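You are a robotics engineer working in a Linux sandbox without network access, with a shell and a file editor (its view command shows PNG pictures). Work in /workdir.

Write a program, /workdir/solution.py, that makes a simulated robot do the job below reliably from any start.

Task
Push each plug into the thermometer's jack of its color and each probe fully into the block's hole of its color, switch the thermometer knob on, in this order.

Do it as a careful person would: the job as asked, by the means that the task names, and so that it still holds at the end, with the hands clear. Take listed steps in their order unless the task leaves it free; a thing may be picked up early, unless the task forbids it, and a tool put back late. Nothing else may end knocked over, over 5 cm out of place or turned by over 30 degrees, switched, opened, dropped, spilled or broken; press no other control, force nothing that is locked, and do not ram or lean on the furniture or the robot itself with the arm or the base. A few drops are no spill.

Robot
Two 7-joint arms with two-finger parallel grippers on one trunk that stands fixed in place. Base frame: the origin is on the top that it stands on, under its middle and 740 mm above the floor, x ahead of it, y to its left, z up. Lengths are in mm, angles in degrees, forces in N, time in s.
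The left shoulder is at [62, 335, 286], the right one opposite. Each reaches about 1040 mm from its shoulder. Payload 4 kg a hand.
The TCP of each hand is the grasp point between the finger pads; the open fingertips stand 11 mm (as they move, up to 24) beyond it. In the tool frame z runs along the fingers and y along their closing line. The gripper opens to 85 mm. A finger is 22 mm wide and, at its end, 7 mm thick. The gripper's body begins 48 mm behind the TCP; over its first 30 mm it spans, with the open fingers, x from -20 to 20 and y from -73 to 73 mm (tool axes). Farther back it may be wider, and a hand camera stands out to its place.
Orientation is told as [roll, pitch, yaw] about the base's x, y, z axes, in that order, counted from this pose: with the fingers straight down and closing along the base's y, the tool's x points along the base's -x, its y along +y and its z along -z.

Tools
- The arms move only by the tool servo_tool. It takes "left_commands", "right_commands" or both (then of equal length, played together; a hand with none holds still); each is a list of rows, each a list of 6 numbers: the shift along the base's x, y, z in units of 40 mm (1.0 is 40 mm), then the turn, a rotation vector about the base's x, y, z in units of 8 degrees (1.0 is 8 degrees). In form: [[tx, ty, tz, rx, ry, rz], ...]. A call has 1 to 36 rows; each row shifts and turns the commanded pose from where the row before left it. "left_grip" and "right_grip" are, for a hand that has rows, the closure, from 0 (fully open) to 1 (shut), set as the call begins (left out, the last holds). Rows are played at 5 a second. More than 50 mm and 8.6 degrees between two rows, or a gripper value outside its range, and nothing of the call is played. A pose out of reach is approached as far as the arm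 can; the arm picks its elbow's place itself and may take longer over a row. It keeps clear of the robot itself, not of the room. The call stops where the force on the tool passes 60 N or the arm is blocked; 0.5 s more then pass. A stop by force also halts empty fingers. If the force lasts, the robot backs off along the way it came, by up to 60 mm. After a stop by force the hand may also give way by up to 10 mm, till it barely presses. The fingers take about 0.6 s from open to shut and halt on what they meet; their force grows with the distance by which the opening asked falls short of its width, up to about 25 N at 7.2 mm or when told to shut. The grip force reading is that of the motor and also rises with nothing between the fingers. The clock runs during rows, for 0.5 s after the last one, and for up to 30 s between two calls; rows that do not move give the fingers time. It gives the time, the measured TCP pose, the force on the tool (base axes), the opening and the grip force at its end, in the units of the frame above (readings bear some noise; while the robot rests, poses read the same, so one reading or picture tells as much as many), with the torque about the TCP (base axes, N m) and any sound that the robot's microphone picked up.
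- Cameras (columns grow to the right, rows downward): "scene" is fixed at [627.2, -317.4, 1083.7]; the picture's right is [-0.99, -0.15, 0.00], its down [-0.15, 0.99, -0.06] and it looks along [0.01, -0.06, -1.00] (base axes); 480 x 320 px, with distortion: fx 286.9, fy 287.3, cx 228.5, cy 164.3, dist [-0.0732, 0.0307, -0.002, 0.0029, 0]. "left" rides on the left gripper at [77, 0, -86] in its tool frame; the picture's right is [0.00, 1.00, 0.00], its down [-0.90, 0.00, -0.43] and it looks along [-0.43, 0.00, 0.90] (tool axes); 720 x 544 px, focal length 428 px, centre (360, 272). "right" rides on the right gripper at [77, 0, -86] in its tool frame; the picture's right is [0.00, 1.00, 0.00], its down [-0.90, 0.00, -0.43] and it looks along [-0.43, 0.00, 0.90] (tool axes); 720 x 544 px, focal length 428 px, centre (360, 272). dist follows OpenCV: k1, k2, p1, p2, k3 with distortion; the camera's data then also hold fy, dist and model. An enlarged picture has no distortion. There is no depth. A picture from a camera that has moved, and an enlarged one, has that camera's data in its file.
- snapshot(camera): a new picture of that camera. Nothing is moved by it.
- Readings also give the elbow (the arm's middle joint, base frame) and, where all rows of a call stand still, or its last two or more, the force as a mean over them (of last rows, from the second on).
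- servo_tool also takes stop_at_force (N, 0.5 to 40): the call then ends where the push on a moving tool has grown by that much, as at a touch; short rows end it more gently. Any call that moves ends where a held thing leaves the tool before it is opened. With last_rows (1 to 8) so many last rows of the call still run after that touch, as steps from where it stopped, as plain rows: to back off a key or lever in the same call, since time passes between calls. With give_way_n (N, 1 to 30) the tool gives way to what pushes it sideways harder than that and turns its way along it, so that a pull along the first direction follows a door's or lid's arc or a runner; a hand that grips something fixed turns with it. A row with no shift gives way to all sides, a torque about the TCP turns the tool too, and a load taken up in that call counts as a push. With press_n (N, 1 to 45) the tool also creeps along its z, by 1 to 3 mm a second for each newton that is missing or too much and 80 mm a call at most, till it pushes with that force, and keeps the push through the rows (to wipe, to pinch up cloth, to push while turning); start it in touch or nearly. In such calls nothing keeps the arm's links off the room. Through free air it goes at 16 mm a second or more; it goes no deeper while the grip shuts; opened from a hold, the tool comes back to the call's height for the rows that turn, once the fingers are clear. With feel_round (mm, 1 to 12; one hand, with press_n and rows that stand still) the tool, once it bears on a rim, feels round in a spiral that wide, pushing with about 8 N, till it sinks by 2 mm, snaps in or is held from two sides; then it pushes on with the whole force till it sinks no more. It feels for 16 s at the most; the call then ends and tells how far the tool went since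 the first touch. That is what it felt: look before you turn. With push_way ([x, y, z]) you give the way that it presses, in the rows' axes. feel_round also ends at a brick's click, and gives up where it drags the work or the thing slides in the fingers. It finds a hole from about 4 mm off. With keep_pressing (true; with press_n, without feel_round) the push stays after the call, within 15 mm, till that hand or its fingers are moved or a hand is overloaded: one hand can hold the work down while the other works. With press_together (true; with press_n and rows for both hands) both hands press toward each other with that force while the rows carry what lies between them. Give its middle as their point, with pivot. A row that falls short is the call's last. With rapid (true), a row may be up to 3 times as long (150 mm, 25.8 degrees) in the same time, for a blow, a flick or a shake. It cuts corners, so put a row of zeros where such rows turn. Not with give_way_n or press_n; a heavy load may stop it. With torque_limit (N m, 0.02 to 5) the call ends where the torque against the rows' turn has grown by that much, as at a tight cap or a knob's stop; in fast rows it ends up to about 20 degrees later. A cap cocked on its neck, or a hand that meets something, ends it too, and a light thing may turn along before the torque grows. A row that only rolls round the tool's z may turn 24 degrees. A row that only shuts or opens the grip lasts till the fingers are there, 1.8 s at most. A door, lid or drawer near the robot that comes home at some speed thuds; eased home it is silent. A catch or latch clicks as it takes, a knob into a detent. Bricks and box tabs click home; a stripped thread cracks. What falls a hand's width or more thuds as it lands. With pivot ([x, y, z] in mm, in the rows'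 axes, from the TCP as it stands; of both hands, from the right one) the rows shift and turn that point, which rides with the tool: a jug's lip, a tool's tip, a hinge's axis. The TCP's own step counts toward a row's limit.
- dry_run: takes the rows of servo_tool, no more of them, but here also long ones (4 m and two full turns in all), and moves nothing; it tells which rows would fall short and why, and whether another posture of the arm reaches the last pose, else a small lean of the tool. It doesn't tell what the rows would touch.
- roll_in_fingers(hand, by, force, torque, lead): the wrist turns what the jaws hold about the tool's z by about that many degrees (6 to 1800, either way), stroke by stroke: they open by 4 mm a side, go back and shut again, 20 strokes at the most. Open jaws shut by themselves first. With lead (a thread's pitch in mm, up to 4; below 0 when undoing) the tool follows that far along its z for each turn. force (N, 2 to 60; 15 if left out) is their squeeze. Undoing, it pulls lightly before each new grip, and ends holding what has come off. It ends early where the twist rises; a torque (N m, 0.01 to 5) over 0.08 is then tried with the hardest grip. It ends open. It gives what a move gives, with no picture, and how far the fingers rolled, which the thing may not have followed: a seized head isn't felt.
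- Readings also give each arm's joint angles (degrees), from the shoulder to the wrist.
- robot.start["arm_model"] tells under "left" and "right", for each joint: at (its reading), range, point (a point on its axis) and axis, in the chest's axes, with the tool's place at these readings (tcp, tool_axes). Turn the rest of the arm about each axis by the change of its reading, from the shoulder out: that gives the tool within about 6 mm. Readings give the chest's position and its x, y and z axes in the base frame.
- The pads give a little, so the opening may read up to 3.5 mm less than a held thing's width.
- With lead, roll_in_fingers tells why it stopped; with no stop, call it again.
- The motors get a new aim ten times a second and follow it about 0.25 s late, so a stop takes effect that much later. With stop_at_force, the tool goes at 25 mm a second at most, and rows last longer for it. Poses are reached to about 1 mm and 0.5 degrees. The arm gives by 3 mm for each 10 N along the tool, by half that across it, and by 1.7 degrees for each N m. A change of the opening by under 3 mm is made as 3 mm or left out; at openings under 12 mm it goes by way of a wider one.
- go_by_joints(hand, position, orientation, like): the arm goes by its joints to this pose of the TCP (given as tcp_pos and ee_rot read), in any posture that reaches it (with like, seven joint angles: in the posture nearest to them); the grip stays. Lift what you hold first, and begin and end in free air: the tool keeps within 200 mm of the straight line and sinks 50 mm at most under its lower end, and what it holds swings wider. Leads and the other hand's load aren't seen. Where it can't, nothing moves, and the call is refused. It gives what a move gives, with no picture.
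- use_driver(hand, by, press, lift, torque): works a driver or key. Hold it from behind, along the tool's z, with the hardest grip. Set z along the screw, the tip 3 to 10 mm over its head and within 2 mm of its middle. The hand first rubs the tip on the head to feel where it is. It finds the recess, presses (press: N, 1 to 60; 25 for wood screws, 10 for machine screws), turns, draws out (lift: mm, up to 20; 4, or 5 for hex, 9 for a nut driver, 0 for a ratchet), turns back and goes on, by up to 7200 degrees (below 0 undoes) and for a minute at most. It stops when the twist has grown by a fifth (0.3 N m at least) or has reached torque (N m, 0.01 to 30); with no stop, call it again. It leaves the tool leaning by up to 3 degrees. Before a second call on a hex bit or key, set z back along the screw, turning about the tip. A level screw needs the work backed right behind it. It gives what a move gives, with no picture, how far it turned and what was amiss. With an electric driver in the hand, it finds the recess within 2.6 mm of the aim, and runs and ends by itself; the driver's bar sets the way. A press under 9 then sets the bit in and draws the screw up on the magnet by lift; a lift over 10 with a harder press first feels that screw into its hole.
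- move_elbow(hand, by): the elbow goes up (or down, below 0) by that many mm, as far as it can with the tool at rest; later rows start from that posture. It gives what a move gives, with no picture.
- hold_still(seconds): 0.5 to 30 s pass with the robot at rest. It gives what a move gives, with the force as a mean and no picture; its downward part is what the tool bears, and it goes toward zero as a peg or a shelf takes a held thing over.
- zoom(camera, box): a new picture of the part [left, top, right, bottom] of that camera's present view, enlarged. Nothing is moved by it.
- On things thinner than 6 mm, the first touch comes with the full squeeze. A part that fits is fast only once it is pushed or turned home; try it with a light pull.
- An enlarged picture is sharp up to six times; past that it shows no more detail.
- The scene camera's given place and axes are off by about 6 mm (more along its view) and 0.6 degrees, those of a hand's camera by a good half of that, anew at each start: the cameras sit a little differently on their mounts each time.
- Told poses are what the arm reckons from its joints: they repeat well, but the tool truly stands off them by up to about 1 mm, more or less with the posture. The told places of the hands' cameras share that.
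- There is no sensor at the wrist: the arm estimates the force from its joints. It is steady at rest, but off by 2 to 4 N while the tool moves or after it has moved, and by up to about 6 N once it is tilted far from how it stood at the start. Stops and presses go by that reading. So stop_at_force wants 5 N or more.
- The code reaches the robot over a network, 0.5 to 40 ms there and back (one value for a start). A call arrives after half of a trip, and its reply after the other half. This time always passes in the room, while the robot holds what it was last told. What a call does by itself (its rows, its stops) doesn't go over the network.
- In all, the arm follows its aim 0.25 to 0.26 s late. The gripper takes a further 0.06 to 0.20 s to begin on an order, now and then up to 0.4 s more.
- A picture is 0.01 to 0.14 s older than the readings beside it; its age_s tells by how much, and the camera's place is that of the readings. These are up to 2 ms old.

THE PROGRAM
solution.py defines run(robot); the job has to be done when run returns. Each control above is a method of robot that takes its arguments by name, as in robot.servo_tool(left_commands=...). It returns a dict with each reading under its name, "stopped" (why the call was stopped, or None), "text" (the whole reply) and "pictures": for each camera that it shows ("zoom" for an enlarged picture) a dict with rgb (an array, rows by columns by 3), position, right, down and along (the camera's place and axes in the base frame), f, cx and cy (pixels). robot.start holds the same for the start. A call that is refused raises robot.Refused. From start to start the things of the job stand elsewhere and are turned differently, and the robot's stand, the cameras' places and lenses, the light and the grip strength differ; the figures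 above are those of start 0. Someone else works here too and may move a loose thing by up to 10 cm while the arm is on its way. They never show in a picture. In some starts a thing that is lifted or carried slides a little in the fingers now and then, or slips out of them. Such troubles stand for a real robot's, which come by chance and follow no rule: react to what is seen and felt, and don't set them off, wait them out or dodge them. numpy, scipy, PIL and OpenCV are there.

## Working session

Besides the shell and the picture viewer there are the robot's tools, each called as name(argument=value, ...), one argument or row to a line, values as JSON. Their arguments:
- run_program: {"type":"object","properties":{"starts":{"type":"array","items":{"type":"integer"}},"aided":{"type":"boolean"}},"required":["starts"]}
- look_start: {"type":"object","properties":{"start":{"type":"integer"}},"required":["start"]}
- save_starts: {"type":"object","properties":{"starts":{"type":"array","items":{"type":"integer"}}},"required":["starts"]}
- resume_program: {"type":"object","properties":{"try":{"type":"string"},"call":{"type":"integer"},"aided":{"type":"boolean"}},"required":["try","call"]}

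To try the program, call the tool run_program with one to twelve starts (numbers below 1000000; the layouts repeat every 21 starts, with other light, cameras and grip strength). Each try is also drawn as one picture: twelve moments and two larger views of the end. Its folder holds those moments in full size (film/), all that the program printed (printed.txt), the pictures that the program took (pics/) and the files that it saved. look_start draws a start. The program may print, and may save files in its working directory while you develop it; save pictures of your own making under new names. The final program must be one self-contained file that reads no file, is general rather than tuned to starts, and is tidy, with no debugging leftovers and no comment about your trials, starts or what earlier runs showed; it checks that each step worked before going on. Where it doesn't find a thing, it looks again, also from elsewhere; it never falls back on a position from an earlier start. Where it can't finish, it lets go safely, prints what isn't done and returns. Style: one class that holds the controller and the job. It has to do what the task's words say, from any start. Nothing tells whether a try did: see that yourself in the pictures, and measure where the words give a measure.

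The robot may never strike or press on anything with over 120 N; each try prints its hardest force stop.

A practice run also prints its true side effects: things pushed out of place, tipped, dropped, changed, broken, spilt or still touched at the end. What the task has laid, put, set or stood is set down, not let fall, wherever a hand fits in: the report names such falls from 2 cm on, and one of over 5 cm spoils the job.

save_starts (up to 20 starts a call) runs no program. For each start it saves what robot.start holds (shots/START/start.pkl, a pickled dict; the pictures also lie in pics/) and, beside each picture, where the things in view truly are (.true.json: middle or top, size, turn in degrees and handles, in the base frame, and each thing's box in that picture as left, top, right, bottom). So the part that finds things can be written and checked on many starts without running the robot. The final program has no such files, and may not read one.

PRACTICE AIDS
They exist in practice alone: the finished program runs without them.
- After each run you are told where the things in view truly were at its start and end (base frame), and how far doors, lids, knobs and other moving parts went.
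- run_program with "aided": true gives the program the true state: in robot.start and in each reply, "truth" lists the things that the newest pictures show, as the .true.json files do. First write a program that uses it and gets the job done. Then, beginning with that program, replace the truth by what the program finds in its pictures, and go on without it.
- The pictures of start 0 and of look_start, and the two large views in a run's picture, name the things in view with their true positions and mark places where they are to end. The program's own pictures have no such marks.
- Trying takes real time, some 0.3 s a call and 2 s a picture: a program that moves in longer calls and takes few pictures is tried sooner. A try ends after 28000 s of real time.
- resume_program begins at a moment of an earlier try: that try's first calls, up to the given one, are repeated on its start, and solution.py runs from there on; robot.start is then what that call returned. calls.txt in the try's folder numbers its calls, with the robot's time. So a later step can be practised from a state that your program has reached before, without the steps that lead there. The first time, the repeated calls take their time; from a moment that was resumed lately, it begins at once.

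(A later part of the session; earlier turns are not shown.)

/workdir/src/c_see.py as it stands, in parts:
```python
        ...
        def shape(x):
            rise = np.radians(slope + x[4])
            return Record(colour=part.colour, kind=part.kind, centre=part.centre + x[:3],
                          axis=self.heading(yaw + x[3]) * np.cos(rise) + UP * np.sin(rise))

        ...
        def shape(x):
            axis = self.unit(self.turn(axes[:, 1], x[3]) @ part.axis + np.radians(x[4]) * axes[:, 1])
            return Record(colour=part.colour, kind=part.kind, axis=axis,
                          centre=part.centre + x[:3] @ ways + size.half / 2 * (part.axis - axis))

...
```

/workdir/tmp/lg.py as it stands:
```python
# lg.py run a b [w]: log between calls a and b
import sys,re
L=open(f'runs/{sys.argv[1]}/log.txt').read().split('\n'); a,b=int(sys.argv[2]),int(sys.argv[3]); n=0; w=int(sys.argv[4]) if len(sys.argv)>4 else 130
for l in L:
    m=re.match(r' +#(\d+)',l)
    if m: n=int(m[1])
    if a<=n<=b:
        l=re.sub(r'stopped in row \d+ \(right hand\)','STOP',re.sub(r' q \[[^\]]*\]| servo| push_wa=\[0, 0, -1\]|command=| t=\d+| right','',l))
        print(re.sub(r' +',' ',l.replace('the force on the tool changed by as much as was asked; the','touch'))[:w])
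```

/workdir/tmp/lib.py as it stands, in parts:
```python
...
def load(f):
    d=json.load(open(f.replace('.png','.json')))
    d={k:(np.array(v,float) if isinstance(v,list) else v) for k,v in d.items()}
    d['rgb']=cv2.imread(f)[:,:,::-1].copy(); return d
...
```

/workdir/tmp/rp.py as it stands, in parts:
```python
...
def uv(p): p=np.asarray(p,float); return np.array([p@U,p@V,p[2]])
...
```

View /workdir/runs/026_start7/film.png

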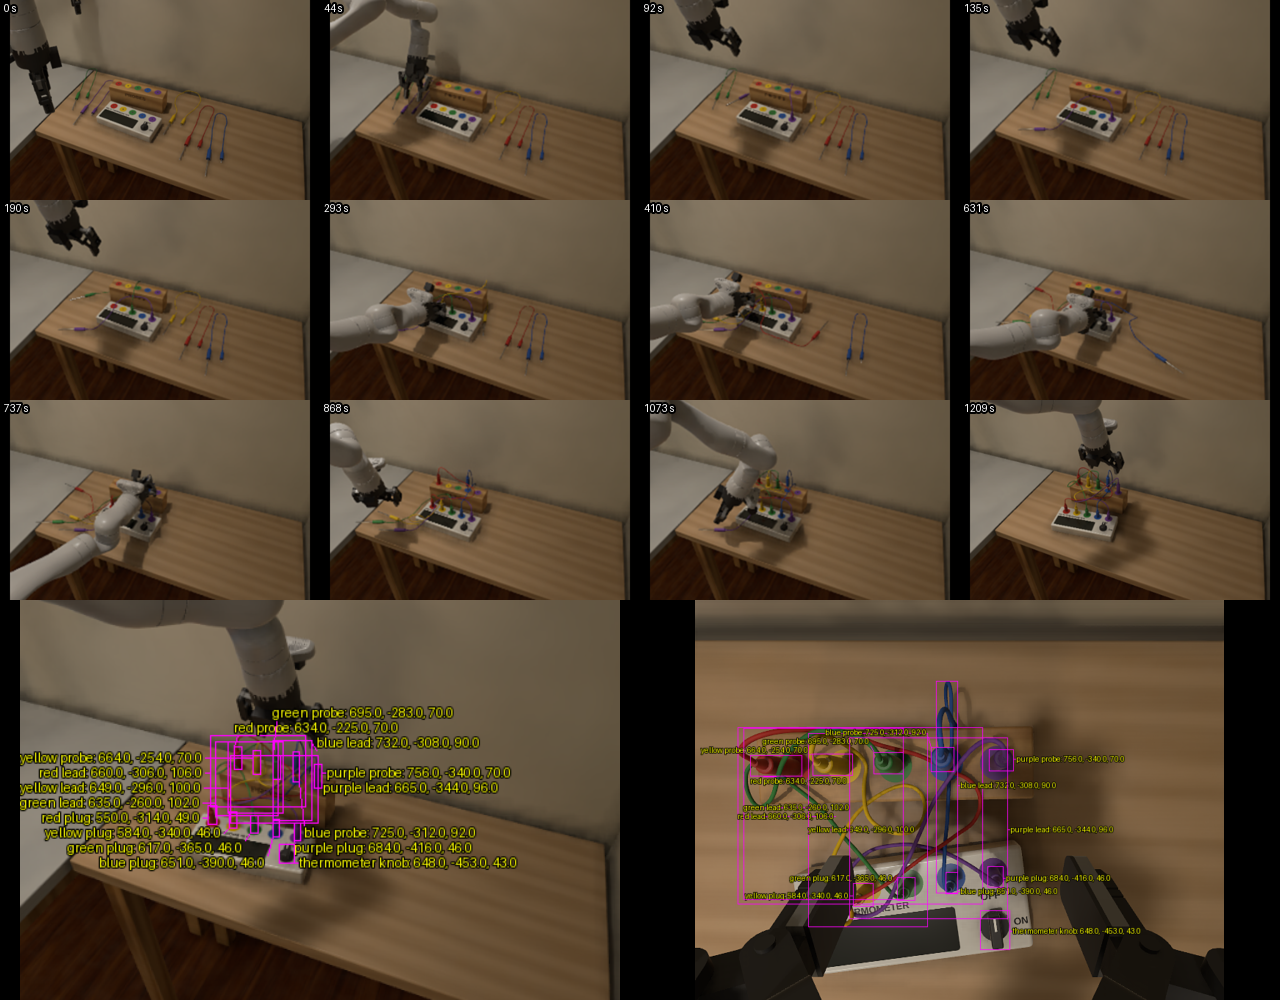

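```bash
cd /workdir && python3 tmp/lg.py 026_start7 14 90 170 | cut -c1-170 | head -130; ls runs/026_start7/state_* | head -20
```

```text
 #14 4 grip=1.0 [991.2 113. 26.6] F [-0. -0.4 4.3] w 13.7 
 #15 4 [990.7 112. 68.9] F [0.4 0.7 0.9] w 13.7 
> seat ()
 #16 23 [740.1 127.7 237.5] F [-0.6 -1. 0.8] w 13.7 
> flop ()
 #17 16 [740.3 127.2 237.2] F [-0.8 -1.2 1.3] w 13.7 
 #18 13 [740.8 127.6 237.6] F [-0.3 -0.8 1.2] w 13.7 
 #19 snapshot
 #20 11 [740.8 267.9 206.8] F [-0.4 -2.2 0.9] w 13.7 
 #21 snapshot
< find_hole [732.5 292.9 80. ]
< fit_held <blue probe c=[739.7 288.1 192.6] hd=-104 sl=90 m=18.85>
 truth [738.9 287.8 165. ] hd 61.0 tilt 0 err [ 0.7 0.4 -2.4]
< cord_near False
 #22 1 [728.2 271.7 195.7] F [-0.8 -1.8 0.6] w 13.7 
 #23 22 stop_at=6 [727.3 272.2 181.9] F [-0.1 -2.5 2.7] w 13.7 STOP: touch
 #24 1 [727.3 272. 187.3] F [ 0. -2.8 1.9] w 13.7 
 touched err [14.2 -5. 19.5]
 #25 2 [727.8 273.4 185.4] F [-1.6 -2.5 1.6] w 13.7 
 #26 zoom
 held <blue probe c=[726.6 293.1 173.1] hd=107 sl=90>
< find_point [ 0. -0.4 0. ]
< find_hole [731.4 292.6 80. ]
 #27 2 [733.8 272.5 186.1] F [-1.3 -1.7 1.7] w 13.7 
 #28 11 stop_at=6 [734.5 272.7 173.5] F [-0.2 -1.8 1.7] w 13.7 
< enter True
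 #29 14 stop_at=12 [734. 273. 145.6] F [-1.1 -2.7 2.3] w 13.7 STOP: touch
 #30 6 press_n=17.9 [733.9 273.2 144.8] F [-3.5 -6.6 16.2] w 13.3 
 #31 6 press_n=17.9 [733.8 273.6 145. ] F [-3.1 -6.7 17.5] w 13.7 
 #32 6 press_n=17.9 [733.8 273.9 145.4] F [-1.9 -5.8 17.9] w 13.3 
 #33 8 press_n=17.9 [734.3 272.7 129. ] F [ 1. 0.1 10.1] w 13.7 
 #34 6 press_n=17.9 [734. 272.8 115.7] F [-0.6 -0.2 9.6] w 13.7 
 #35 6 press_n=17.9 [734.3 273.2 112.7] F [-2. -3.6 15.8] w 13.7 heard: snap
 #36 6 press_n=17.9 [734.3 273.1 112.7] F [-1.3 -3.1 17.7] w 13.7 
 #37 6 press_n=4 [734.1 272.9 114.1] F [1.2 0.2 7.1] w 13.7 
 #38 3 grip=0.68 [732.2 272.4 112.4] F [ 0.4 -0.4 2.1] w 27.4 
 #39 1 [732.4 272.3 122.3] F [-0. -1.1 1.6] w 27.4 
 #40 3 [735.2 235.3 148.3] F [-0.4 0.3 2.1] w 27.4 
 #41 snapshot
< standing_out 1.00
> push_on_end (blue,probe,[ 0. -1. 0.],2,10)
 #42 4 grip=0.88 [735.3 240.5 140.1] F [-0.8 -1.3 1.5] w 10.3 
 #43 3 [733.6 275.5 141.7] F [-1.4 -2.1 1.4] w 10.3 
 #44 4 stop_at=6 [733.8 275.6 137.2] F [-1.6 -2.3 2.1] w 10.3 STOP: touch 
 #45 12 press_n=10 [733.8 275.9 136.8] F [-1.7 -2.2 9.2] w 10.3 
 #46 6 press_n=4 [733.6 275.8 137.2] F [-1.5 -2.1 5.4] w 10.3 
 #47 1 [733.3 275.6 140.5] F [-1.2 -2.1 1.4] w 10.3 
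 #48 3 grip=0.68 [733.3 275.6 141. ] F [-1.3 -2. 1.3] w 27.4 
 #49 3 [734.6 231. 159.1] F [-1.6 -1.8 1.4] w 27.4 
< push_on_end 3.00
 #50 snapshot
< standing_out 3.50
> push_on_end (blue,probe,[ 0. -1. 0.],3.50,25)
 #51 1 grip=0.88 [734.9 240.6 142.3] F [-0.6 -1.3 1.5] w 10.3 
 #52 3 [733.8 276.5 143.1] F [-0.8 -2.5 1.2] w 10.3 
 #53 5 stop_at=6 [733.9 276.4 137.3] F [-0. -2.3 1.5] w 10.3 STOP: touch 
 #54 12 press_n=25 [734.4 276.3 135.3] F [-1.4 -3.2 21.7] w 10.3 
 #55 6 press_n=4 [734.2 276.3 136.8] F [-1.1 -2.5 8.3] w 10.3 
 #56 1 [734.1 276.3 139.8] F [-0.8 -1.8 0. ] w 10.3 
 #57 3 grip=0.68 [734.1 276.3 139.8] F [-0.7 -1.8 0. ] w 27.4 
 #58 3 [735.5 231.9 157.6] F [-0.3 -1.1 1.1] w 27.4 
< push_on_end 2.71
 #59 snapshot
< standing_out 3.50
> push_on_end (blue,probe,[ 0. -1. 0.],3.50,40)
 #60 1 grip=0.88 [735.2 240.8 142.1] F [-0.6 -1.8 1.2] w 10.3 
 #61 3 [734. 276. 143.3] F [-1.7 -2. 1.8] w 10.3 
 #62 5 stop_at=6 [734. 276.1 137.5] F [-2.2 -2.1 2.5] w 10.3 STOP: touch 
 #63 12 press_n=40 [734.3 275.9 134.3] F [-3.7 -3.6 32.7] w 10.6 
 #64 6 press_n=4 [733.8 276.1 136.5] F [-2.2 -2.6 12.8] w 10.3 
 #65 1 [733.6 276.1 140. ] F [-1.1 -2.6 1.4] w 10.3 
 #66 3 grip=0.68 [733.6 276.1 140. ] F [-1.1 -2.7 1.5] w 27.4 
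 #67 3 [735.1 231.8 158.4] F [-1.1 -3.3 1.6] w 27.4 
< push_on_end 2.30
 #68 4 [737.7 235.3 149.5] F [-0.4 -0.9 1.7] w 27.4 
 #69 4 [734.8 272.8 114.1] F [-1.1 -2.7 2.1] w 27.4 
 #70 4 grip=1.0 [734.2 272.7 114. ] F [-2.4 -2.8 2.4] w 13.7 
> draw_out ([732.5 292.9 80. ],[ 0. -2.8 1.9])
 #71 6 press_n=4 [734.3 272.7 114. ] F [-2.2 -2.8 4. ] w 13.7 
 #72 3 give_wa=4 [734.3 273. 120.2] F [-1.3 -2.1 -7.1] w 13.7 
 #73 3 stop_at=20 [735.8 273.1 118.3] F [ 0.1 -2.5 3. ] w 13.7 
 #74 1 [736.5 272.5 118.1] F [ 0.8 -2.4 3.8] w 13.7 
 #75 3 give_wa=4 [735.5 273. 123.9] F [-0.9 -1.8 -8. ] w 14.1 
 #76 2 stop_at=20 [736.2 272.5 120.3] F [-0.2 -1.6 -6.6] w 14.1 
 #77 1 [733.6 272. 121.8] F [ 0.9 -1.6 -4.7] w 13.7 
 #78 3 give_wa=4 [733.1 272.2 130.4] F [ 0.3 -1.7 -4.1] w 13.7 
 #79 3 stop_at=20 [734.3 272.4 128.3] F [-0.1 -2.6 6.9] w 13.3 
 #80 1 [735.5 273.9 128.7] F [-0.2 -3.7 7. ] w 13.7 
 #81 3 give_wa=4 [733.3 274.3 131.1] F [-0.4 -1.7 -5. ] w 13.7 
 #82 1 stop_at=20 [733.9 274. 131.7] F [-3.3 -1.6 -0.9] w 13.7 
 #83 1 [734.3 271.5 130.8] F [-3.5 0.4 1.2] w 13.3 
 #84 3 give_wa=4 [734.6 270.5 137.5] F [-0.9 -1.9 -6.9] w 13.7 
 #85 3 stop_at=20 [735.7 270.7 133.2] F [ 0.5 -1.1 -2.4] w 13.7 
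 #86 3 grip=0.68 [736.2 270.9 133.3] F [-0.4 -1.1 0.8] w 27.4 
 #87 3 [736.7 232.9 166.5] F [-1.8 -3. 1.6] w 27.4 
!! draw_out it sticks in its socket
> install ((blue,probe))
 #88 3 grip=0.0 [736.5 232.6 165.7] F [-1.8 -3.1 1.5] w 85.1 
> sweep (((blue,probe)))
 #89 10 [617.7 90.2 345.8] F [-0.9 -1.4 1.3] w 85.1 
 #90 snapshot
loose (<red probe c=[412.4 266.6 7. ] hd=-8 sl=0 m=0.04>,<yellow probe c=[499.3 109.1 7. ] hd=-5 sl=0 m=0.08>,<green probe c=[451.7 66.6 7. ] hd=22 sl=0 m=0.06>,<blue pro
> inspect ((blue,probe))
runs/026_start7/state_003.pkl
runs/026_start7/state_005.pkl
runs/026_start7/state_007.pkl
runs/026_start7/state_010.pkl
runs/026_start7/state_019.pkl
runs/026_start7/state_021.pkl
runs/026_start7/state_026.pkl
runs/026_start7/state_041.pkl
runs/026_start7/state_050.pkl
runs/026_start7/state_059.pkl
runs/026_start7/state_090.pkl
runs/026_start7/state_092.pkl
runs/026_start7/state_094.pkl
runs/026_start7/state_096.pkl
runs/026_start7/state_098.pkl
runs/026_start7/state_100.pkl
runs/026_start7/state_103.pkl
runs/026_start7/state_105.pkl
runs/026_start7/state_108.pkl
runs/026_start7/state_117.pkl
```

```bash
cd /workdir && python3 tmp/pv.py 026_start7 0.62 3 10 19 21 41 59 100
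```

```text
(no output)
```

View /workdir/tmp/a.png

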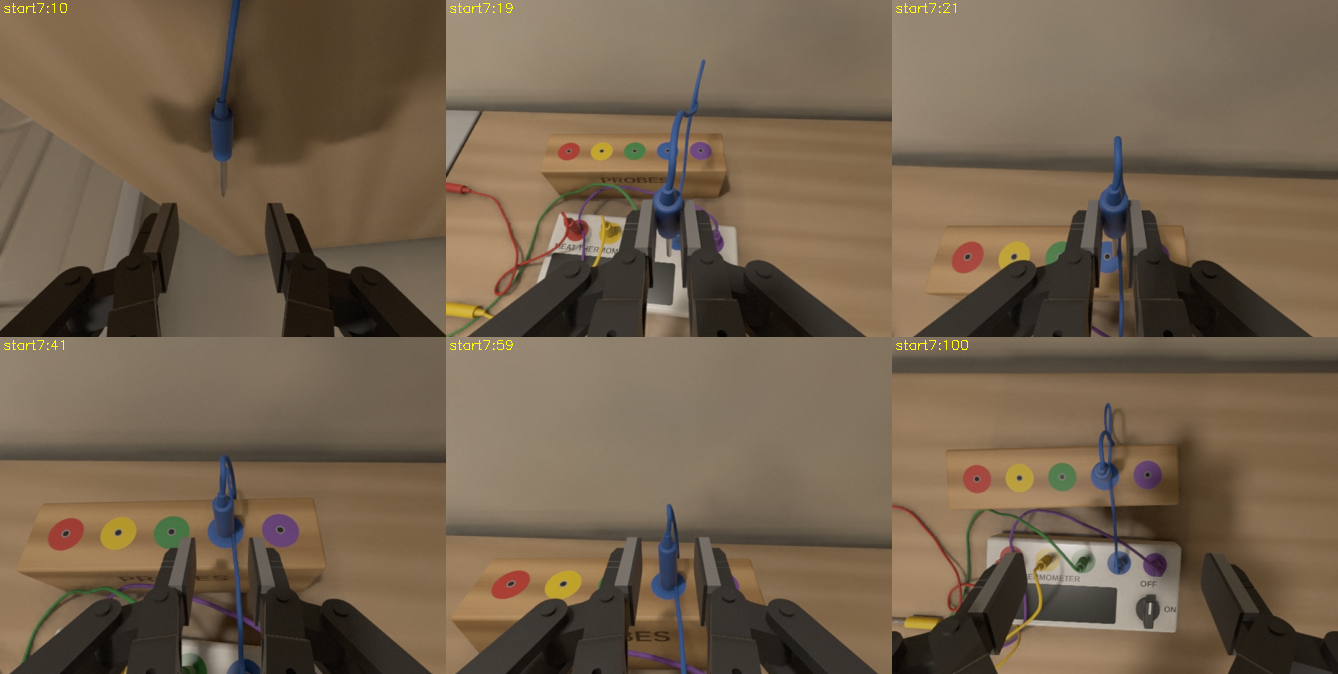

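```bash
cd /workdir && grep -n "snapshot\|> install\|> seat\|> flop\|push_on_end (" runs/026_start7/log.txt | awk '{printf "%s ", $0; if (NR%8==0) print ""}' | sed 's/ \+/ /g' | cut -c1-260 | tail -16; python3 tmp/pv.py 026_start7 0.46 4 117 119 136 147 162 164 188 199 217 219 249 260 275 277 295 306
```

```text
1:> install ((blue,probe)) 5: #3 snapshot right 7: #5 snapshot right 11: #7 snapshot right 18: #10 snapshot right 27:> seat () 29:> flop () 32: #19 snapshot right 
34: #21 snapshot right 63: #41 snapshot right 65:> push_on_end (blue,probe,[ 0. -1. 0.],2,10) 75: #50 snapshot right 77:> push_on_end (blue,probe,[ 0. -1. 0.],3.50,25) 87: #59 snapshot right 89:> push_on_end (blue,probe,[ 0. -1. 0.],3.50,40) 121:> install ((bl
125: #90 snapshot right 129: #92 snapshot right 132: #94 snapshot right 135: #96 snapshot right 138: #98 snapshot right 141: #100 snapshot right 143:> install ((red,probe)) 147: #103 snapshot right 
151: #105 snapshot right 158: #108 snapshot right 167:> seat () 169:> flop () 172: #117 snapshot right 174: #119 snapshot right 201: #137 snapshot right 203:> push_on_end (red,probe,[ 0. -1. 0.],2,10) 
213:> install ((yellow,probe)) 217: #148 snapshot right 221: #150 snapshot right 228: #153 snapshot right 237:> seat () 239:> flop () 242: #162 snapshot right 244: #164 snapshot right 
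274: #185 snapshot right 279: #189 snapshot right 281:> push_on_end (yellow,probe,[ 0. -1. 0.],4.00,20) 291:> install ((green,probe)) 295: #200 snapshot right 299: #202 snapshot right 306: #205 snapshot right 318:> seat () 
320:> flop () 323: #217 snapshot right 325: #219 snapshot right 343: #231 snapshot right 371: #250 snapshot right 373:> push_on_end (green,probe,[ 0. -1. 0.],2,10) 383:> install ((purple,probe)) 387: #261 snapshot right 
391: #263 snapshot right 398: #266 snapshot right 407:> seat () 409:> flop () 412: #275 snapshot right 414: #277 snapshot right 419: #279 snapshot right 445: #296 snapshot right 
447:> push_on_end (purple,probe,[ 0. -1. 0.],2,10) 457:> install ((blue,probe)) 461: #307 snapshot right 465: #309 snapshot right 468: #311 snapshot right 471: #313 snapshot right 474: #315 snapshot right 477: #317 snapshot right 
479:> install ((blue,probe)) 483: #320 snapshot right 487: #322 snapshot right 490: #324 snapshot right 493: #326 snapshot right 496: #328 snapshot right 499: #330 snapshot right 501:> install ((blue,probe)) 
505: #333 snapshot right 509: #335 snapshot right 512: #337 snapshot right 515: #339 snapshot right 518: #341 snapshot right 521: #343 snapshot right 523:> install ((blue,probe)) 527: #346 snapshot right 
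531: #348 snapshot right 534: #350 snapshot right 537: #352 snapshot right 540: #354 snapshot right 543: #356 snapshot right 
```

View /workdir/tmp/a.png

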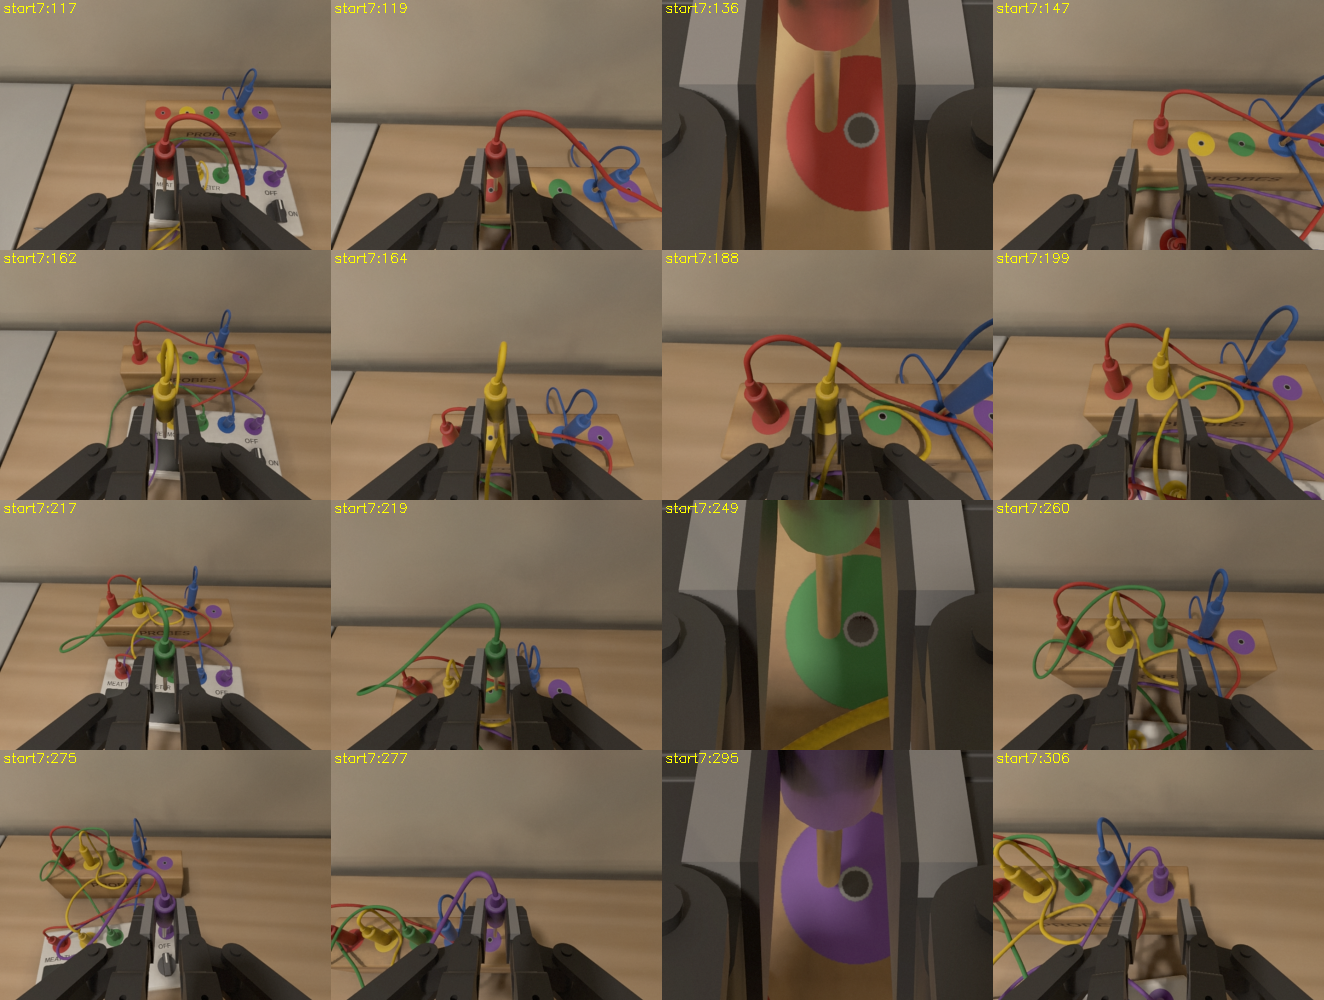

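```bash
cd /workdir && cat tmp/rp.py src/z_dev.py | head -70; cat > tmp/t60.py <<'E'
import pickle,glob,sys
sys.path.insert(0,'.')
for run in sys.argv[1:]:
    last={}
    for f in sorted(glob.glob(f'runs/{run}/state_*.pkl'),key=lambda s:int(s.split('_')[-1][:-4])):
        s=pickle.load(open(f,'rb'))
        for k,t in s['truth'].items():
            if 'probe' in k and t['centre'][2]>60 and k.split()[0] in ('red','yellow','green','blue','purple'):
                v=(round(t['centre'][2]),round(t['yaw']))
                if not last.get(k) or last[k][-1][1:]!=v: last.setdefault(k,[]).append((int(f.split('_')[-1][:-4]),*v))
    for k,v in last.items(): print(k,' '.join('%d:z%d/%d'%x for x in v))
E
python3 tmp/t60.py 026_start7
```

```text
import sys,pickle,json,glob,re; sys.path.insert(0,'/workdir/tmp')
from job import *
from pv import pic
np.set_printoptions(precision=1,suppress=True,linewidth=200)
U=np.array([1,-1,0])/2**.5;V=np.array([1,1,0])/2**.5
def uv(p): p=np.asarray(p,float); return np.array([p@U,p@V,p[2]])
def xy(u,v,z): return U*u+V*v+UP*z
class _R: start=pickle.load(open('/workdir/shots/0/start.pkl','rb'))
def at(run,n,j=None):
    j=j or ThermometerJob(_R)
    s=pickle.load(open(f'runs/{run}/state_{int(n):03d}.pkl','rb')); vars(j).update(s)
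    f=pic(run,n); d=json.load(open(f[:-4]+'.json')); d={k:(np.array(v,float) if isinstance(v,list) else v) for k,v in d.items()}
    d['rgb']=cv2.imread(f)[:,:,::-1].copy(); v=j.view_of(d); v.raw=d['rgb']
    return j,v
def fmt(x): return '<%s %s %s hd=%.0f sl=%.1f m=%.2f>'%(x.colour,x.kind,uv(x.centre),ThermometerJob.wrap(ThermometerJob.bearing(x.axis)+45),np.degrees(np.arcsin(np.clip(x.axis[2],-1,1))),getattr(x,'misfit',0))
def tru(j,colour,kind):
    t=j.truth.get(colour+' '+kind); return t and 'truth %s hd=%.0f tilt=%s'%(uv(t['centre']),t['yaw']+135,t.get('tilt'))
def mid(p): return uv(p.centre-p.axis*(2 if p.kind=='plug' else 30))
BGR=dict(red=(0,0,255),yellow=(0,255,255),green=(0,255,0),blue=(255,120,0),purple=(255,0,200))
def show(j,v,parts=(),box=None,scale=1,mask=False):
    im=(255*(v.raw[:,:,::-1]/255.)**0.8).astype(np.uint8)
    if mask: im=np.clip(sum(v.masks[k][...,None]*np.array(BGR[k]) for k in BGR)+(1-v.open[...,None])*60,0,255).astype(np.uint8)
    x0,y0,x1,y1=box or (0,0,720,544)
    im=cv2.resize(im[y0:y1,x0:x1],None,fx=scale,fy=scale,interpolation=cv2.INTER_CUBIC)
    rays=(v.rays[y0:y1,x0:x1]@v.axes.T).reshape(-1,3)
    for p in parts:
        for pin in(False,True):
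            d=cv2.resize(j.outside(v.origin,rays,p,pin).reshape(y1-y0,x1-x0),im.shape[1::-1])
            cv2.drawContours(im,cv2.findContours((d<0).astype(np.uint8),cv2.RETR_LIST,cv2.CHAIN_APPROX_NONE)[0],-1,(255,255,0) if pin else (255,255,255),1)
    return im
def out(ims,cols=None):
    cols=cols or len(ims); ims=list(ims)
    while len(ims)%cols: ims.append(ims[0]*0)
    cv2.imwrite('tmp/a.png',np.vstack([np.hstack(ims[i:i+cols]) for i in range(0,len(ims),cols)]))
def picks(run):
    L=open(f'runs/{run}/log.txt').read().split('\n')
    for i,l in enumerate(L):
        m=re.match(r'> pick \(<(\w+) (\w+).*<view (\d+)>,<grip (\S+) (\S+) (\S+)',l)
        if m:
            n=[re.match(r' +#(\d+) snap',k) for k in L[i+1:i+8]]; n=[k for k in n if k]
            if n: yield m[1],m[2],int(m[3]),int(n[0][1]),tuple(map(int,m.groups()[3:]))


# ---------------- dev wrapper
import time, functools, traceback, pickle
np.set_printoptions(precision=1, suppress=True, linewidth=220)
_U=np.array([1,-1,0])/2**.5;_V=np.array([1,1,0])/2**.5
def _uv(p): p=np.asarray(p,float); return np.array([p@_U,p@_V,p[2]])
_f=open('log.txt','w')
def LOG(*a): print(*a,file=_f,flush=True)
def _fmt(x):
    if isinstance(x,Record):
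        d=vars(x)
        if 'axis' in d: return '<%s %s c=%s hd=%.0f sl=%.0f%s>'%(x.colour,x.kind,_uv(x.centre),ThermometerJob.wrap(ThermometerJob.bearing(x.axis)+45),np.degrees(np.arcsin(np.clip(x.axis[2],-1,1))),' m=%.2f'%x.misfit if 'misfit' in d else '')
        if 'lean' in d: return '<grip %d %d %d r%d cost %.0f>'%(x.lean,x.twist,x.slide,x.roll,d.get('cost',-1))
        if 'rays' in d: return '<view %s>'%d.get('n')
        if 'order' in d: return '<rack %s %s %.1f>'%(x.kind,_uv(x.centre),x.yaw+45)
    if isinstance(x,(tuple,list)): return '('+','.join(map(_fmt,x))+')'
    if isinstance(x,np.ndarray) and x.shape==(3,): return str(_uv(x))
    if isinstance(x,float): return '%.2f'%x
    return str(x)
class _Robot:
    def __init__(s,r): s.r=r; s.n=0; s.start=r.start; s.Refused=r.Refused; s.truth={}
    def __getattr__(s,name):
        def call(**k):
            s.n+=1
            out=getattr(s.r,name)(**k)
            for t in out.get('truth') or []: s.truth[t['name']]=t
            if 'right_tcp_pos' in out:
                kk={a:(len(b) if 'commands' in a else round(b,2) if isinstance(b,float) else b) for a,b in k.items()}
blue probe 19:z196/-74 21:z165/-74 26:z143/-74 41:z73/-72 59:z72/-71 90:z92/-70 185:z92/-71 296:z92/-70
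red probe 117:z195/-59 119:z163/-58 124:z143/-58 137:z70/-57 148:z70/-56
yellow probe 162:z194/-101 164:z161/-101 170:z144/-102 185:z73/-103 200:z70/-104
green probe 217:z194/-68 219:z163/-68 231:z164/-68 236:z143/-68 250:z70/-69
purple probe 275:z196/-17 277:z164/-16 279:z166/-16 284:z144/-16 296:z70/-16
```

```bash
cd /workdir && cat > tmp/t61.py <<'E'
from rp import *
for s in range(0,40,2):
    st=pickle.load(open(f'shots/{s}/start.pkl','rb')); p=st['pictures']['scene']
    print(s,uv(p['position']),uv(p['along']*np.array(100)),round(p['f']),p['rgb'].shape[:2],end=' | ' if s%4==0 else '\n')
E
PYTHONPATH=$PYTHONPATH:tmp python3 tmp/t61.py; cat tmp/mk.py; sed -n 28,45p src/z_dev.py; cat src/d_move.py | sed -n 120,335p
```

```text
0 [ 667.9  219.1 1083.7] [  4.9  -3.7 -99.8] 287 (320, 480) | 2 [ 386.6  250.4 1398.7] [ 25.7  -5.8 -96.5] 411 (320, 480)
4 [ 659.2  253.5 1101.7] [  8.4 -25.4 -96.4] 330 (320, 480) | 6 [ 833.5 -615.3  658.8] [-14.1  83.  -54. ] 411 (320, 480)
8 [ 834.2 -555.3  680.6] [-14.4  79.  -59.5] 411 (320, 480) | 10 [ 864.3  315.  1033.5] [-22.3  -7.1 -97.2] 250 (320, 480)
12 [ 791.6 -579.5  651.5] [-10.8  82.5 -55.5] 411 (320, 480) | 14 [ 748.2  155.2 1043.9] [ -3.6   5.8 -99.8] 409 (320, 480)
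16 [1077.1 -236.   847.2] [-32.2  51.  -79.8] 411 (320, 480) | 18 [1072.4 -422.1  725.4] [-34.9  67.5 -65. ] 411 (320, 480)
20 [1096.8 -445.3  671.5] [-35.6  69.2 -62.8] 404 (320, 480) | 22 [ 649.2  281.4 1039.4] [  5.   -8.  -99.6] 409 (320, 480)
24 [1069.  -288.2  817.3] [-32.9  55.9 -76.1] 411 (320, 480) | 26 [ 732.8  326.3 1027.7] [ -7.  -18.5 -98. ] 401 (320, 480)
28 [ 788.6   85.2 1017.7] [ -1.7  11.3 -99.3] 411 (320, 480) | 30 [ 513.6  248.7 1041.6] [ 21.7  -5.4 -97.5] 305 (320, 480)
32 [ 961.3 -467.9  717.1] [-24.6  70.1 -66.9] 411 (320, 480) | 34 [ 868.9 -591.7  597.2] [-17.7  83.7 -51.9] 411 (320, 480)
36 [ 662.8 -524.9  755.2] [ -0.8  77.  -63.8] 411 (320, 480) | 38 [ 925.5 -310.9  862. ] [-16.2  57.6 -80.1] 411 (320, 480)
# mk.py run state_n "held or None" "code": dev build that resumes with that state
import sys,pickle,os,glob
sys.argv[2]=max(k for k in (int(f.split('_')[-1][:-4]) for f in glob.glob(f'runs/{sys.argv[1]}/state_*.pkl')) if k<=int(sys.argv[2])); print('state',sys.argv[2])
s=pickle.load(open(f'runs/{sys.argv[1]}/state_{int(sys.argv[2]):03d}.pkl','rb')); s={k:s[k] for k in('mount','racks','seated','table','span') if k in s}
os.system('./build.sh x_one.py >/dev/null'); open('solution.py','a').write(f'\nSTATE={pickle.dumps(s)!r}\nHELD={sys.argv[3]}\nCODE={sys.argv[4]!r}\n')
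            if 'right_tcp_pos' in out:
                kk={a:(len(b) if 'commands' in a else round(b,2) if isinstance(b,float) else b) for a,b in k.items()}
                LOG('    #%d t=%.0f'%(s.n,out['t']),name[:5],*['%s=%s'%(a.replace('right_','')[:7],b) for a,b in kk.items()],_uv(out['right_tcp_pos']),'q',np.round(out['right_joint angles']).astype(int),'F',_uv(out.get('right_mean force',out['right_force'])),'w',out['right_grip_width'],(out['stopped'] or '')[:90],*[l for l in out['text'].split('\n') if 'heard' in l])
            else: LOG('    #%d'%s.n,name,k.get('camera'))
            return out
        return call
def _wrap(name):
    f=getattr(ThermometerJob,name)
    @functools.wraps(f)
    def g(self,*a,**k):
        if name in _ENTER: LOG('>',name,_fmt(a))
        try: r=f(self,*a,**k)
        except ThermometerJob.Setback as e:
            if not hasattr(e,'logged'): LOG('!!',name,e); e.logged=1
            raise
        if name in('look','look_closely'):
            r.n=self.robot.n; self._last=r.tool; LOG('  held',_fmt(self.held and self.in_room(self.held,r.tool))) if name!='look' else 0
            pickle.dump(dict(tcp=self.tcp,axes=self.axes,opening=self.opening,mount=self.mount,held=self.held,racks=dict(self.racks),seated=set(self.seated),table=self.table,span=self.span,loose=dict(self.loose),truth=dict(self.robot.truth)),open('state_%03d.pkl'%r.n,'wb'))
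            poses = self.drawn_in(poses, -self.hand * UP, self.shoulder, self.upper + self.fore - 25)
            if self.held and (self.held.colour, "plug") in self.seated:
                poses = self.drawn_in(poses, self.held.centre + 30 * self.held.axis,
                                      self.socket(self.racks["plug"], self.held.colour) + 40 * UP, self.SLACK_REACH)
            poses = [pose for a, b in zip(poses, poses[1:]) for pose in self.between(a, b, np.zeros(3), 45, 8)]
            joints = [self.posture(pose) for pose in poses]
            wound = np.sum(self.wrap(np.diff([self.bearing(axes[:, 1]) for _, axes in poses])))
            if (all(q is not None for q in joints[6:] + joints[-1:]) and not (self.held and abs(wound) > 190)
                    and np.all(np.abs(np.diff([q[6] for q in joints if q is not None])) < 60)
                    and all(self.clearance(pose, balls) >= margin for pose in poses)):
                return poses
        return None

    # ------------------------------------------------------------------ motion

    def read(self, reply):
        self.tcp = np.array(reply["right_tcp_pos"], float)
        self.axes = (Rotation.from_euler("xyz", reply["right_ee_rot"], degrees=True).as_matrix()
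                     @ np.diag([-1.0, 1.0, -1.0]))
        self.opening, self.joints = reply["right_grip_width"], reply["right_joint angles"]
        self.force = np.array(reply["right_force"], float)
        return reply

    def play(self, poses, rest=0, **options):
        """Leads the tool through poses, then rests for some rows. Returns the last reply."""
        rows, (tcp, axes) = [], (self.tcp, self.axes)
        for pose in poses:
            spin = Rotation.from_matrix(pose[1] @ axes.T).as_rotvec(degrees=True)
            rows.append([*((pose[0] - tcp) / 40).tolist(), *(spin / 8).tolist()])
            tcp, axes = pose
        rows += [[0.0] * 6] * rest
        for first in range(0, len(rows), 36):
            reply = self.read(self.robot.servo_tool(right_commands=rows[first:first + 36], **options))
            self.snapped |= "snap" in reply["text"]
            if reply["stopped"]:
                break
        return reply

    def move(self, pose, step=20.0, about=(0.0, 0.0, 0.0), **options):
        return self.play(self.between((self.tcp, self.axes), pose, np.array(about), step), **options)

    def shift(self, offset, step=20.0, **options):
        return self.move((self.tcp + offset, self.axes), step, **options)

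    def settle(self, pose, about):
        """Moves to a pose and trims what the arm misses sideways at the tool's point `about`."""
        self.move(pose, about=about, rest=1)
        for _ in range(2):
            miss = (pose[0] + pose[1] @ about - self.tcp - self.axes @ about) * (1, 1, 0)
            if np.linalg.norm(miss) < 0.8:
                break
            self.shift(miss, rest=1)

    def open_to(self, width):
        return self.play([], rest=3, right_grip=float(np.clip(1 - width / 85, 0, 1)))

    def ease_off(self):
        """Takes back a press, which otherwise outlasts its call."""
        self.play([], rest=6, press_n=4, push_way=[0, 0, -1])

    def lower(self, depth, early, step=3.0):
        """Lowers the hand till it touches something. True if it did.

        The force reading can jump as the arm sets off, so a touch in the first `early` mm
        only counts when it comes again.
        """
        top = self.tcp[2]
        for _ in range(3):
            touched = self.shift((top - depth - self.tcp[2]) * UP, step, stop_at_force=6)["stopped"]
            if not touched or top - self.tcp[2] > early:
                break
        return bool(touched)

    def travel(self, goal, height=0.0):
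        """Goes to a pose by a clear route."""
        for _ in range(5):
            poses = self.route(goal, height)
            if poses:
                stopped = self.play(poses, rest=1)["stopped"] or ""
                self.check_hold()
                if np.linalg.norm(self.tcp - goal[0]) < 5 and np.trace(self.axes.T @ goal[1]) > 2.997:
                    return
                # A tug of the cord reads as if the part had left the fingers.
                if "left the tool" in stopped:
                    continue
            elif self.held:
                break
            self.unwind(self.tcp * (1, 1, 0) + max(self.tcp[2], 190) * UP, self.axes)
        raise self.Setback("the hand does not get where it is sent")

    def unwind(self, tcp, axes):
        """Lifts the hand and takes it to a pose, or near it, with the arm in its usual posture."""
        self.shift(max(0, 190 - self.tcp[2]) * UP)
        angles = Rotation.from_matrix(axes @ np.diag([-1.0, 1.0, -1.0])).as_euler("xyz", degrees=True)
        for draw in (0, 60, 120):
            place = tcp + draw * self.unit((self.shoulder - tcp) * (1, 1, 0))
            joints = self.posture((place, axes))
            if joints is None:
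                continue
            for like in (joints.tolist(), self.joints):
                with suppress(self.robot.Refused):
                    self.read(self.robot.go_by_joints(hand="right", position=place.tolist(),
                                                      orientation=angles.tolist(), like=like))
                    return

    def go_home(self):
        """Takes the empty hand up and back over the table's edge, with the elbow overhead."""
        outward = self.unit((self.racks["plug"].centre - self.shoulder) * (1, 1, 0))
        home = self.shoulder + 390 * outward + 50 * UP, self.leaning(outward, UP, 0)
        with suppress(self.Setback):
            self.travel(home, self.safe_height())
        if np.abs(self.posture(home) - self.joints).max() > 60:
            self.unwind(*home)

    def check_hold(self):
        if self.held and self.opening < 0.6 * self.held_width:
            raise self.Setback("it slipped from the fingers")

    # ------------------------------------------------------------------ looking about

    def look(self):
        return self.view_of(self.robot.snapshot(camera="right")["pictures"]["right"])

    def look_closely(self, view, point):
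        """An enlarged picture of a point of the tool frame, which an ordinary view helps to aim."""
        x, y = self.project(view, view.tool[0] + view.tool[1] @ point).round().astype(int).tolist()
        y = min(y, view.shade.shape[0] - 45)
        return self.view_of(self.robot.zoom(camera="right", box=[x - 60, y - 45, x + 60, y + 45])["pictures"]["zoom"])

    def safe_height(self):
        """How high the empty hand travels to pass over the cords of what is seated."""
        return max([120.0] + [self.RACKS[kind].top + 150 for _, kind in self.seated])

    def look_at(self, target, distance, tilt=12.0, swing=0.0):
        """Takes a picture of a place from about that distance, tilt and swing round it."""
        home = self.table.yaw - 90 if self.table else self.bearing(self.shoulder - target)
        balls = np.vstack(self.hand_balls(self.opening))
        choices = product((0, 40, 90, 160), (0, -12, 12, 24), (0, -25, 25, -50, 50, -75))
        for farther, steeper, aside in sorted(choices, key=lambda c: c[0] / 3 + abs(c[1]) + abs(c[2]) / 3):
            side, slant = self.heading(home + swing + aside), np.radians(tilt + steeper)
            axes = self.leaning(UP, side, 74.5 - tilt - steeper)
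            camera = target + (distance + farther) * (UP * np.cos(slant) + side * np.sin(slant))
            pose = camera - axes @ self.CAMERA, axes
            if (self.posture(pose, 10) is not None and self.clearance(pose, balls) > 30
                    and self.route(pose, self.safe_height())):
                self.travel(pose, self.safe_height())
                return self.look()
        raise self.Setback("no place to look from")

    def update_racks(self, view):
        """Measures anew the racks that the view shows, and returns their kinds."""
        seen = set()
        for kind, rack in self.racks.items():
            for half in (10, 130):
                found = self.find_rack(view, kind, rack.centre, half, rack)
                found = found and self.refine_rack(view, found)
                if found:
                    self.racks[kind] = found
                    seen.add(kind)
                    break
        return seen

    def survey(self):
        """Finds the thermometer, the block and the table, and calibrates the hand camera."""
        for direction in (5, -20, 30, 5):
            target = (self.shoulder + 520 * self.heading(direction)) * (1, 1, 0)
            view = self.look_at(target, 520, 10 if direction else 25)
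            racks = {kind: self.find_rack(view, kind, target, 320) for kind in self.RACKS}
            table = all(racks.values()) and self.find_table(view, racks["plug"])
            if table:
                break
        else:
            raise self.Setback("the thermometer and the block are not to be seen")
        self.racks, self.table = racks, table
        views, sightings = [view], [(view, rack) for rack in racks.values()]
        for distance, tilt, swing in ((300, 15, 0), (300, 8, 45), (280, 25, -60), (240, 42, 0)):
            views.append(self.look_at(sum(rack.centre for rack in self.racks.values()) / 2, distance, tilt, swing))
            sightings += [(views[-1], self.racks[kind]) for kind in self.update_racks(views[-1])]
        mount, error = self.calibrate(sightings)
        if error > 1.2:
            raise self.Setback("the pictures of the sockets do not agree")
        self.mount = mount
        for view in views:
            view.origin, view.axes = self.mounted(view, mount)
        self.update_racks(views[1])
        self.table = self.find_table(views[0], self.racks["plug"]) or self.table

    def note_parts(self, view, colours):
        """Remembers where the view shows loose parts, and returns the names of those."""
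        found = {}
        for colour in colours:
            for part in reversed(self.find_parts(view, colour)):
                found[colour, part.kind] = part
        self.loose.update(found)
        return set(found)

    def table_point(self, along, inward):
        """A point of the table, measured along it from the thermometer and in from its edge."""
        middle = (self.racks["plug"].centre - self.table.front) @ self.table.along
        return self.table.front + (middle + along) * self.table.along + inward * self.table.inward

    def sweep(self, wanted, looks=1):
        """Looks over the table, part by part, till all the wanted parts have been seen."""
        self.loose, self.overview = {}, []
        if self.joints[1] < -20:
            self.go_home()
        for along, inward, distance, tilt, swing in ((-90, 190, 460, 8, 0), (230, 180, 430, 15, -30),
                                                     (0, 230, 380, 0, 0), (-200, 200, 380, 15, 40),
                                                     (380, 220, 400, 20, -45), (0, 80, 380, 25, 0)):
            view = self.look_at(self.table_point(along, inward), distance, tilt, swing)
            self.update_racks(view)
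            self.note_parts(view, self.COLOURS)
            self.overview.append(view)
            if set(wanted) <= set(self.loose) and len(self.overview) >= looks:
                break
```

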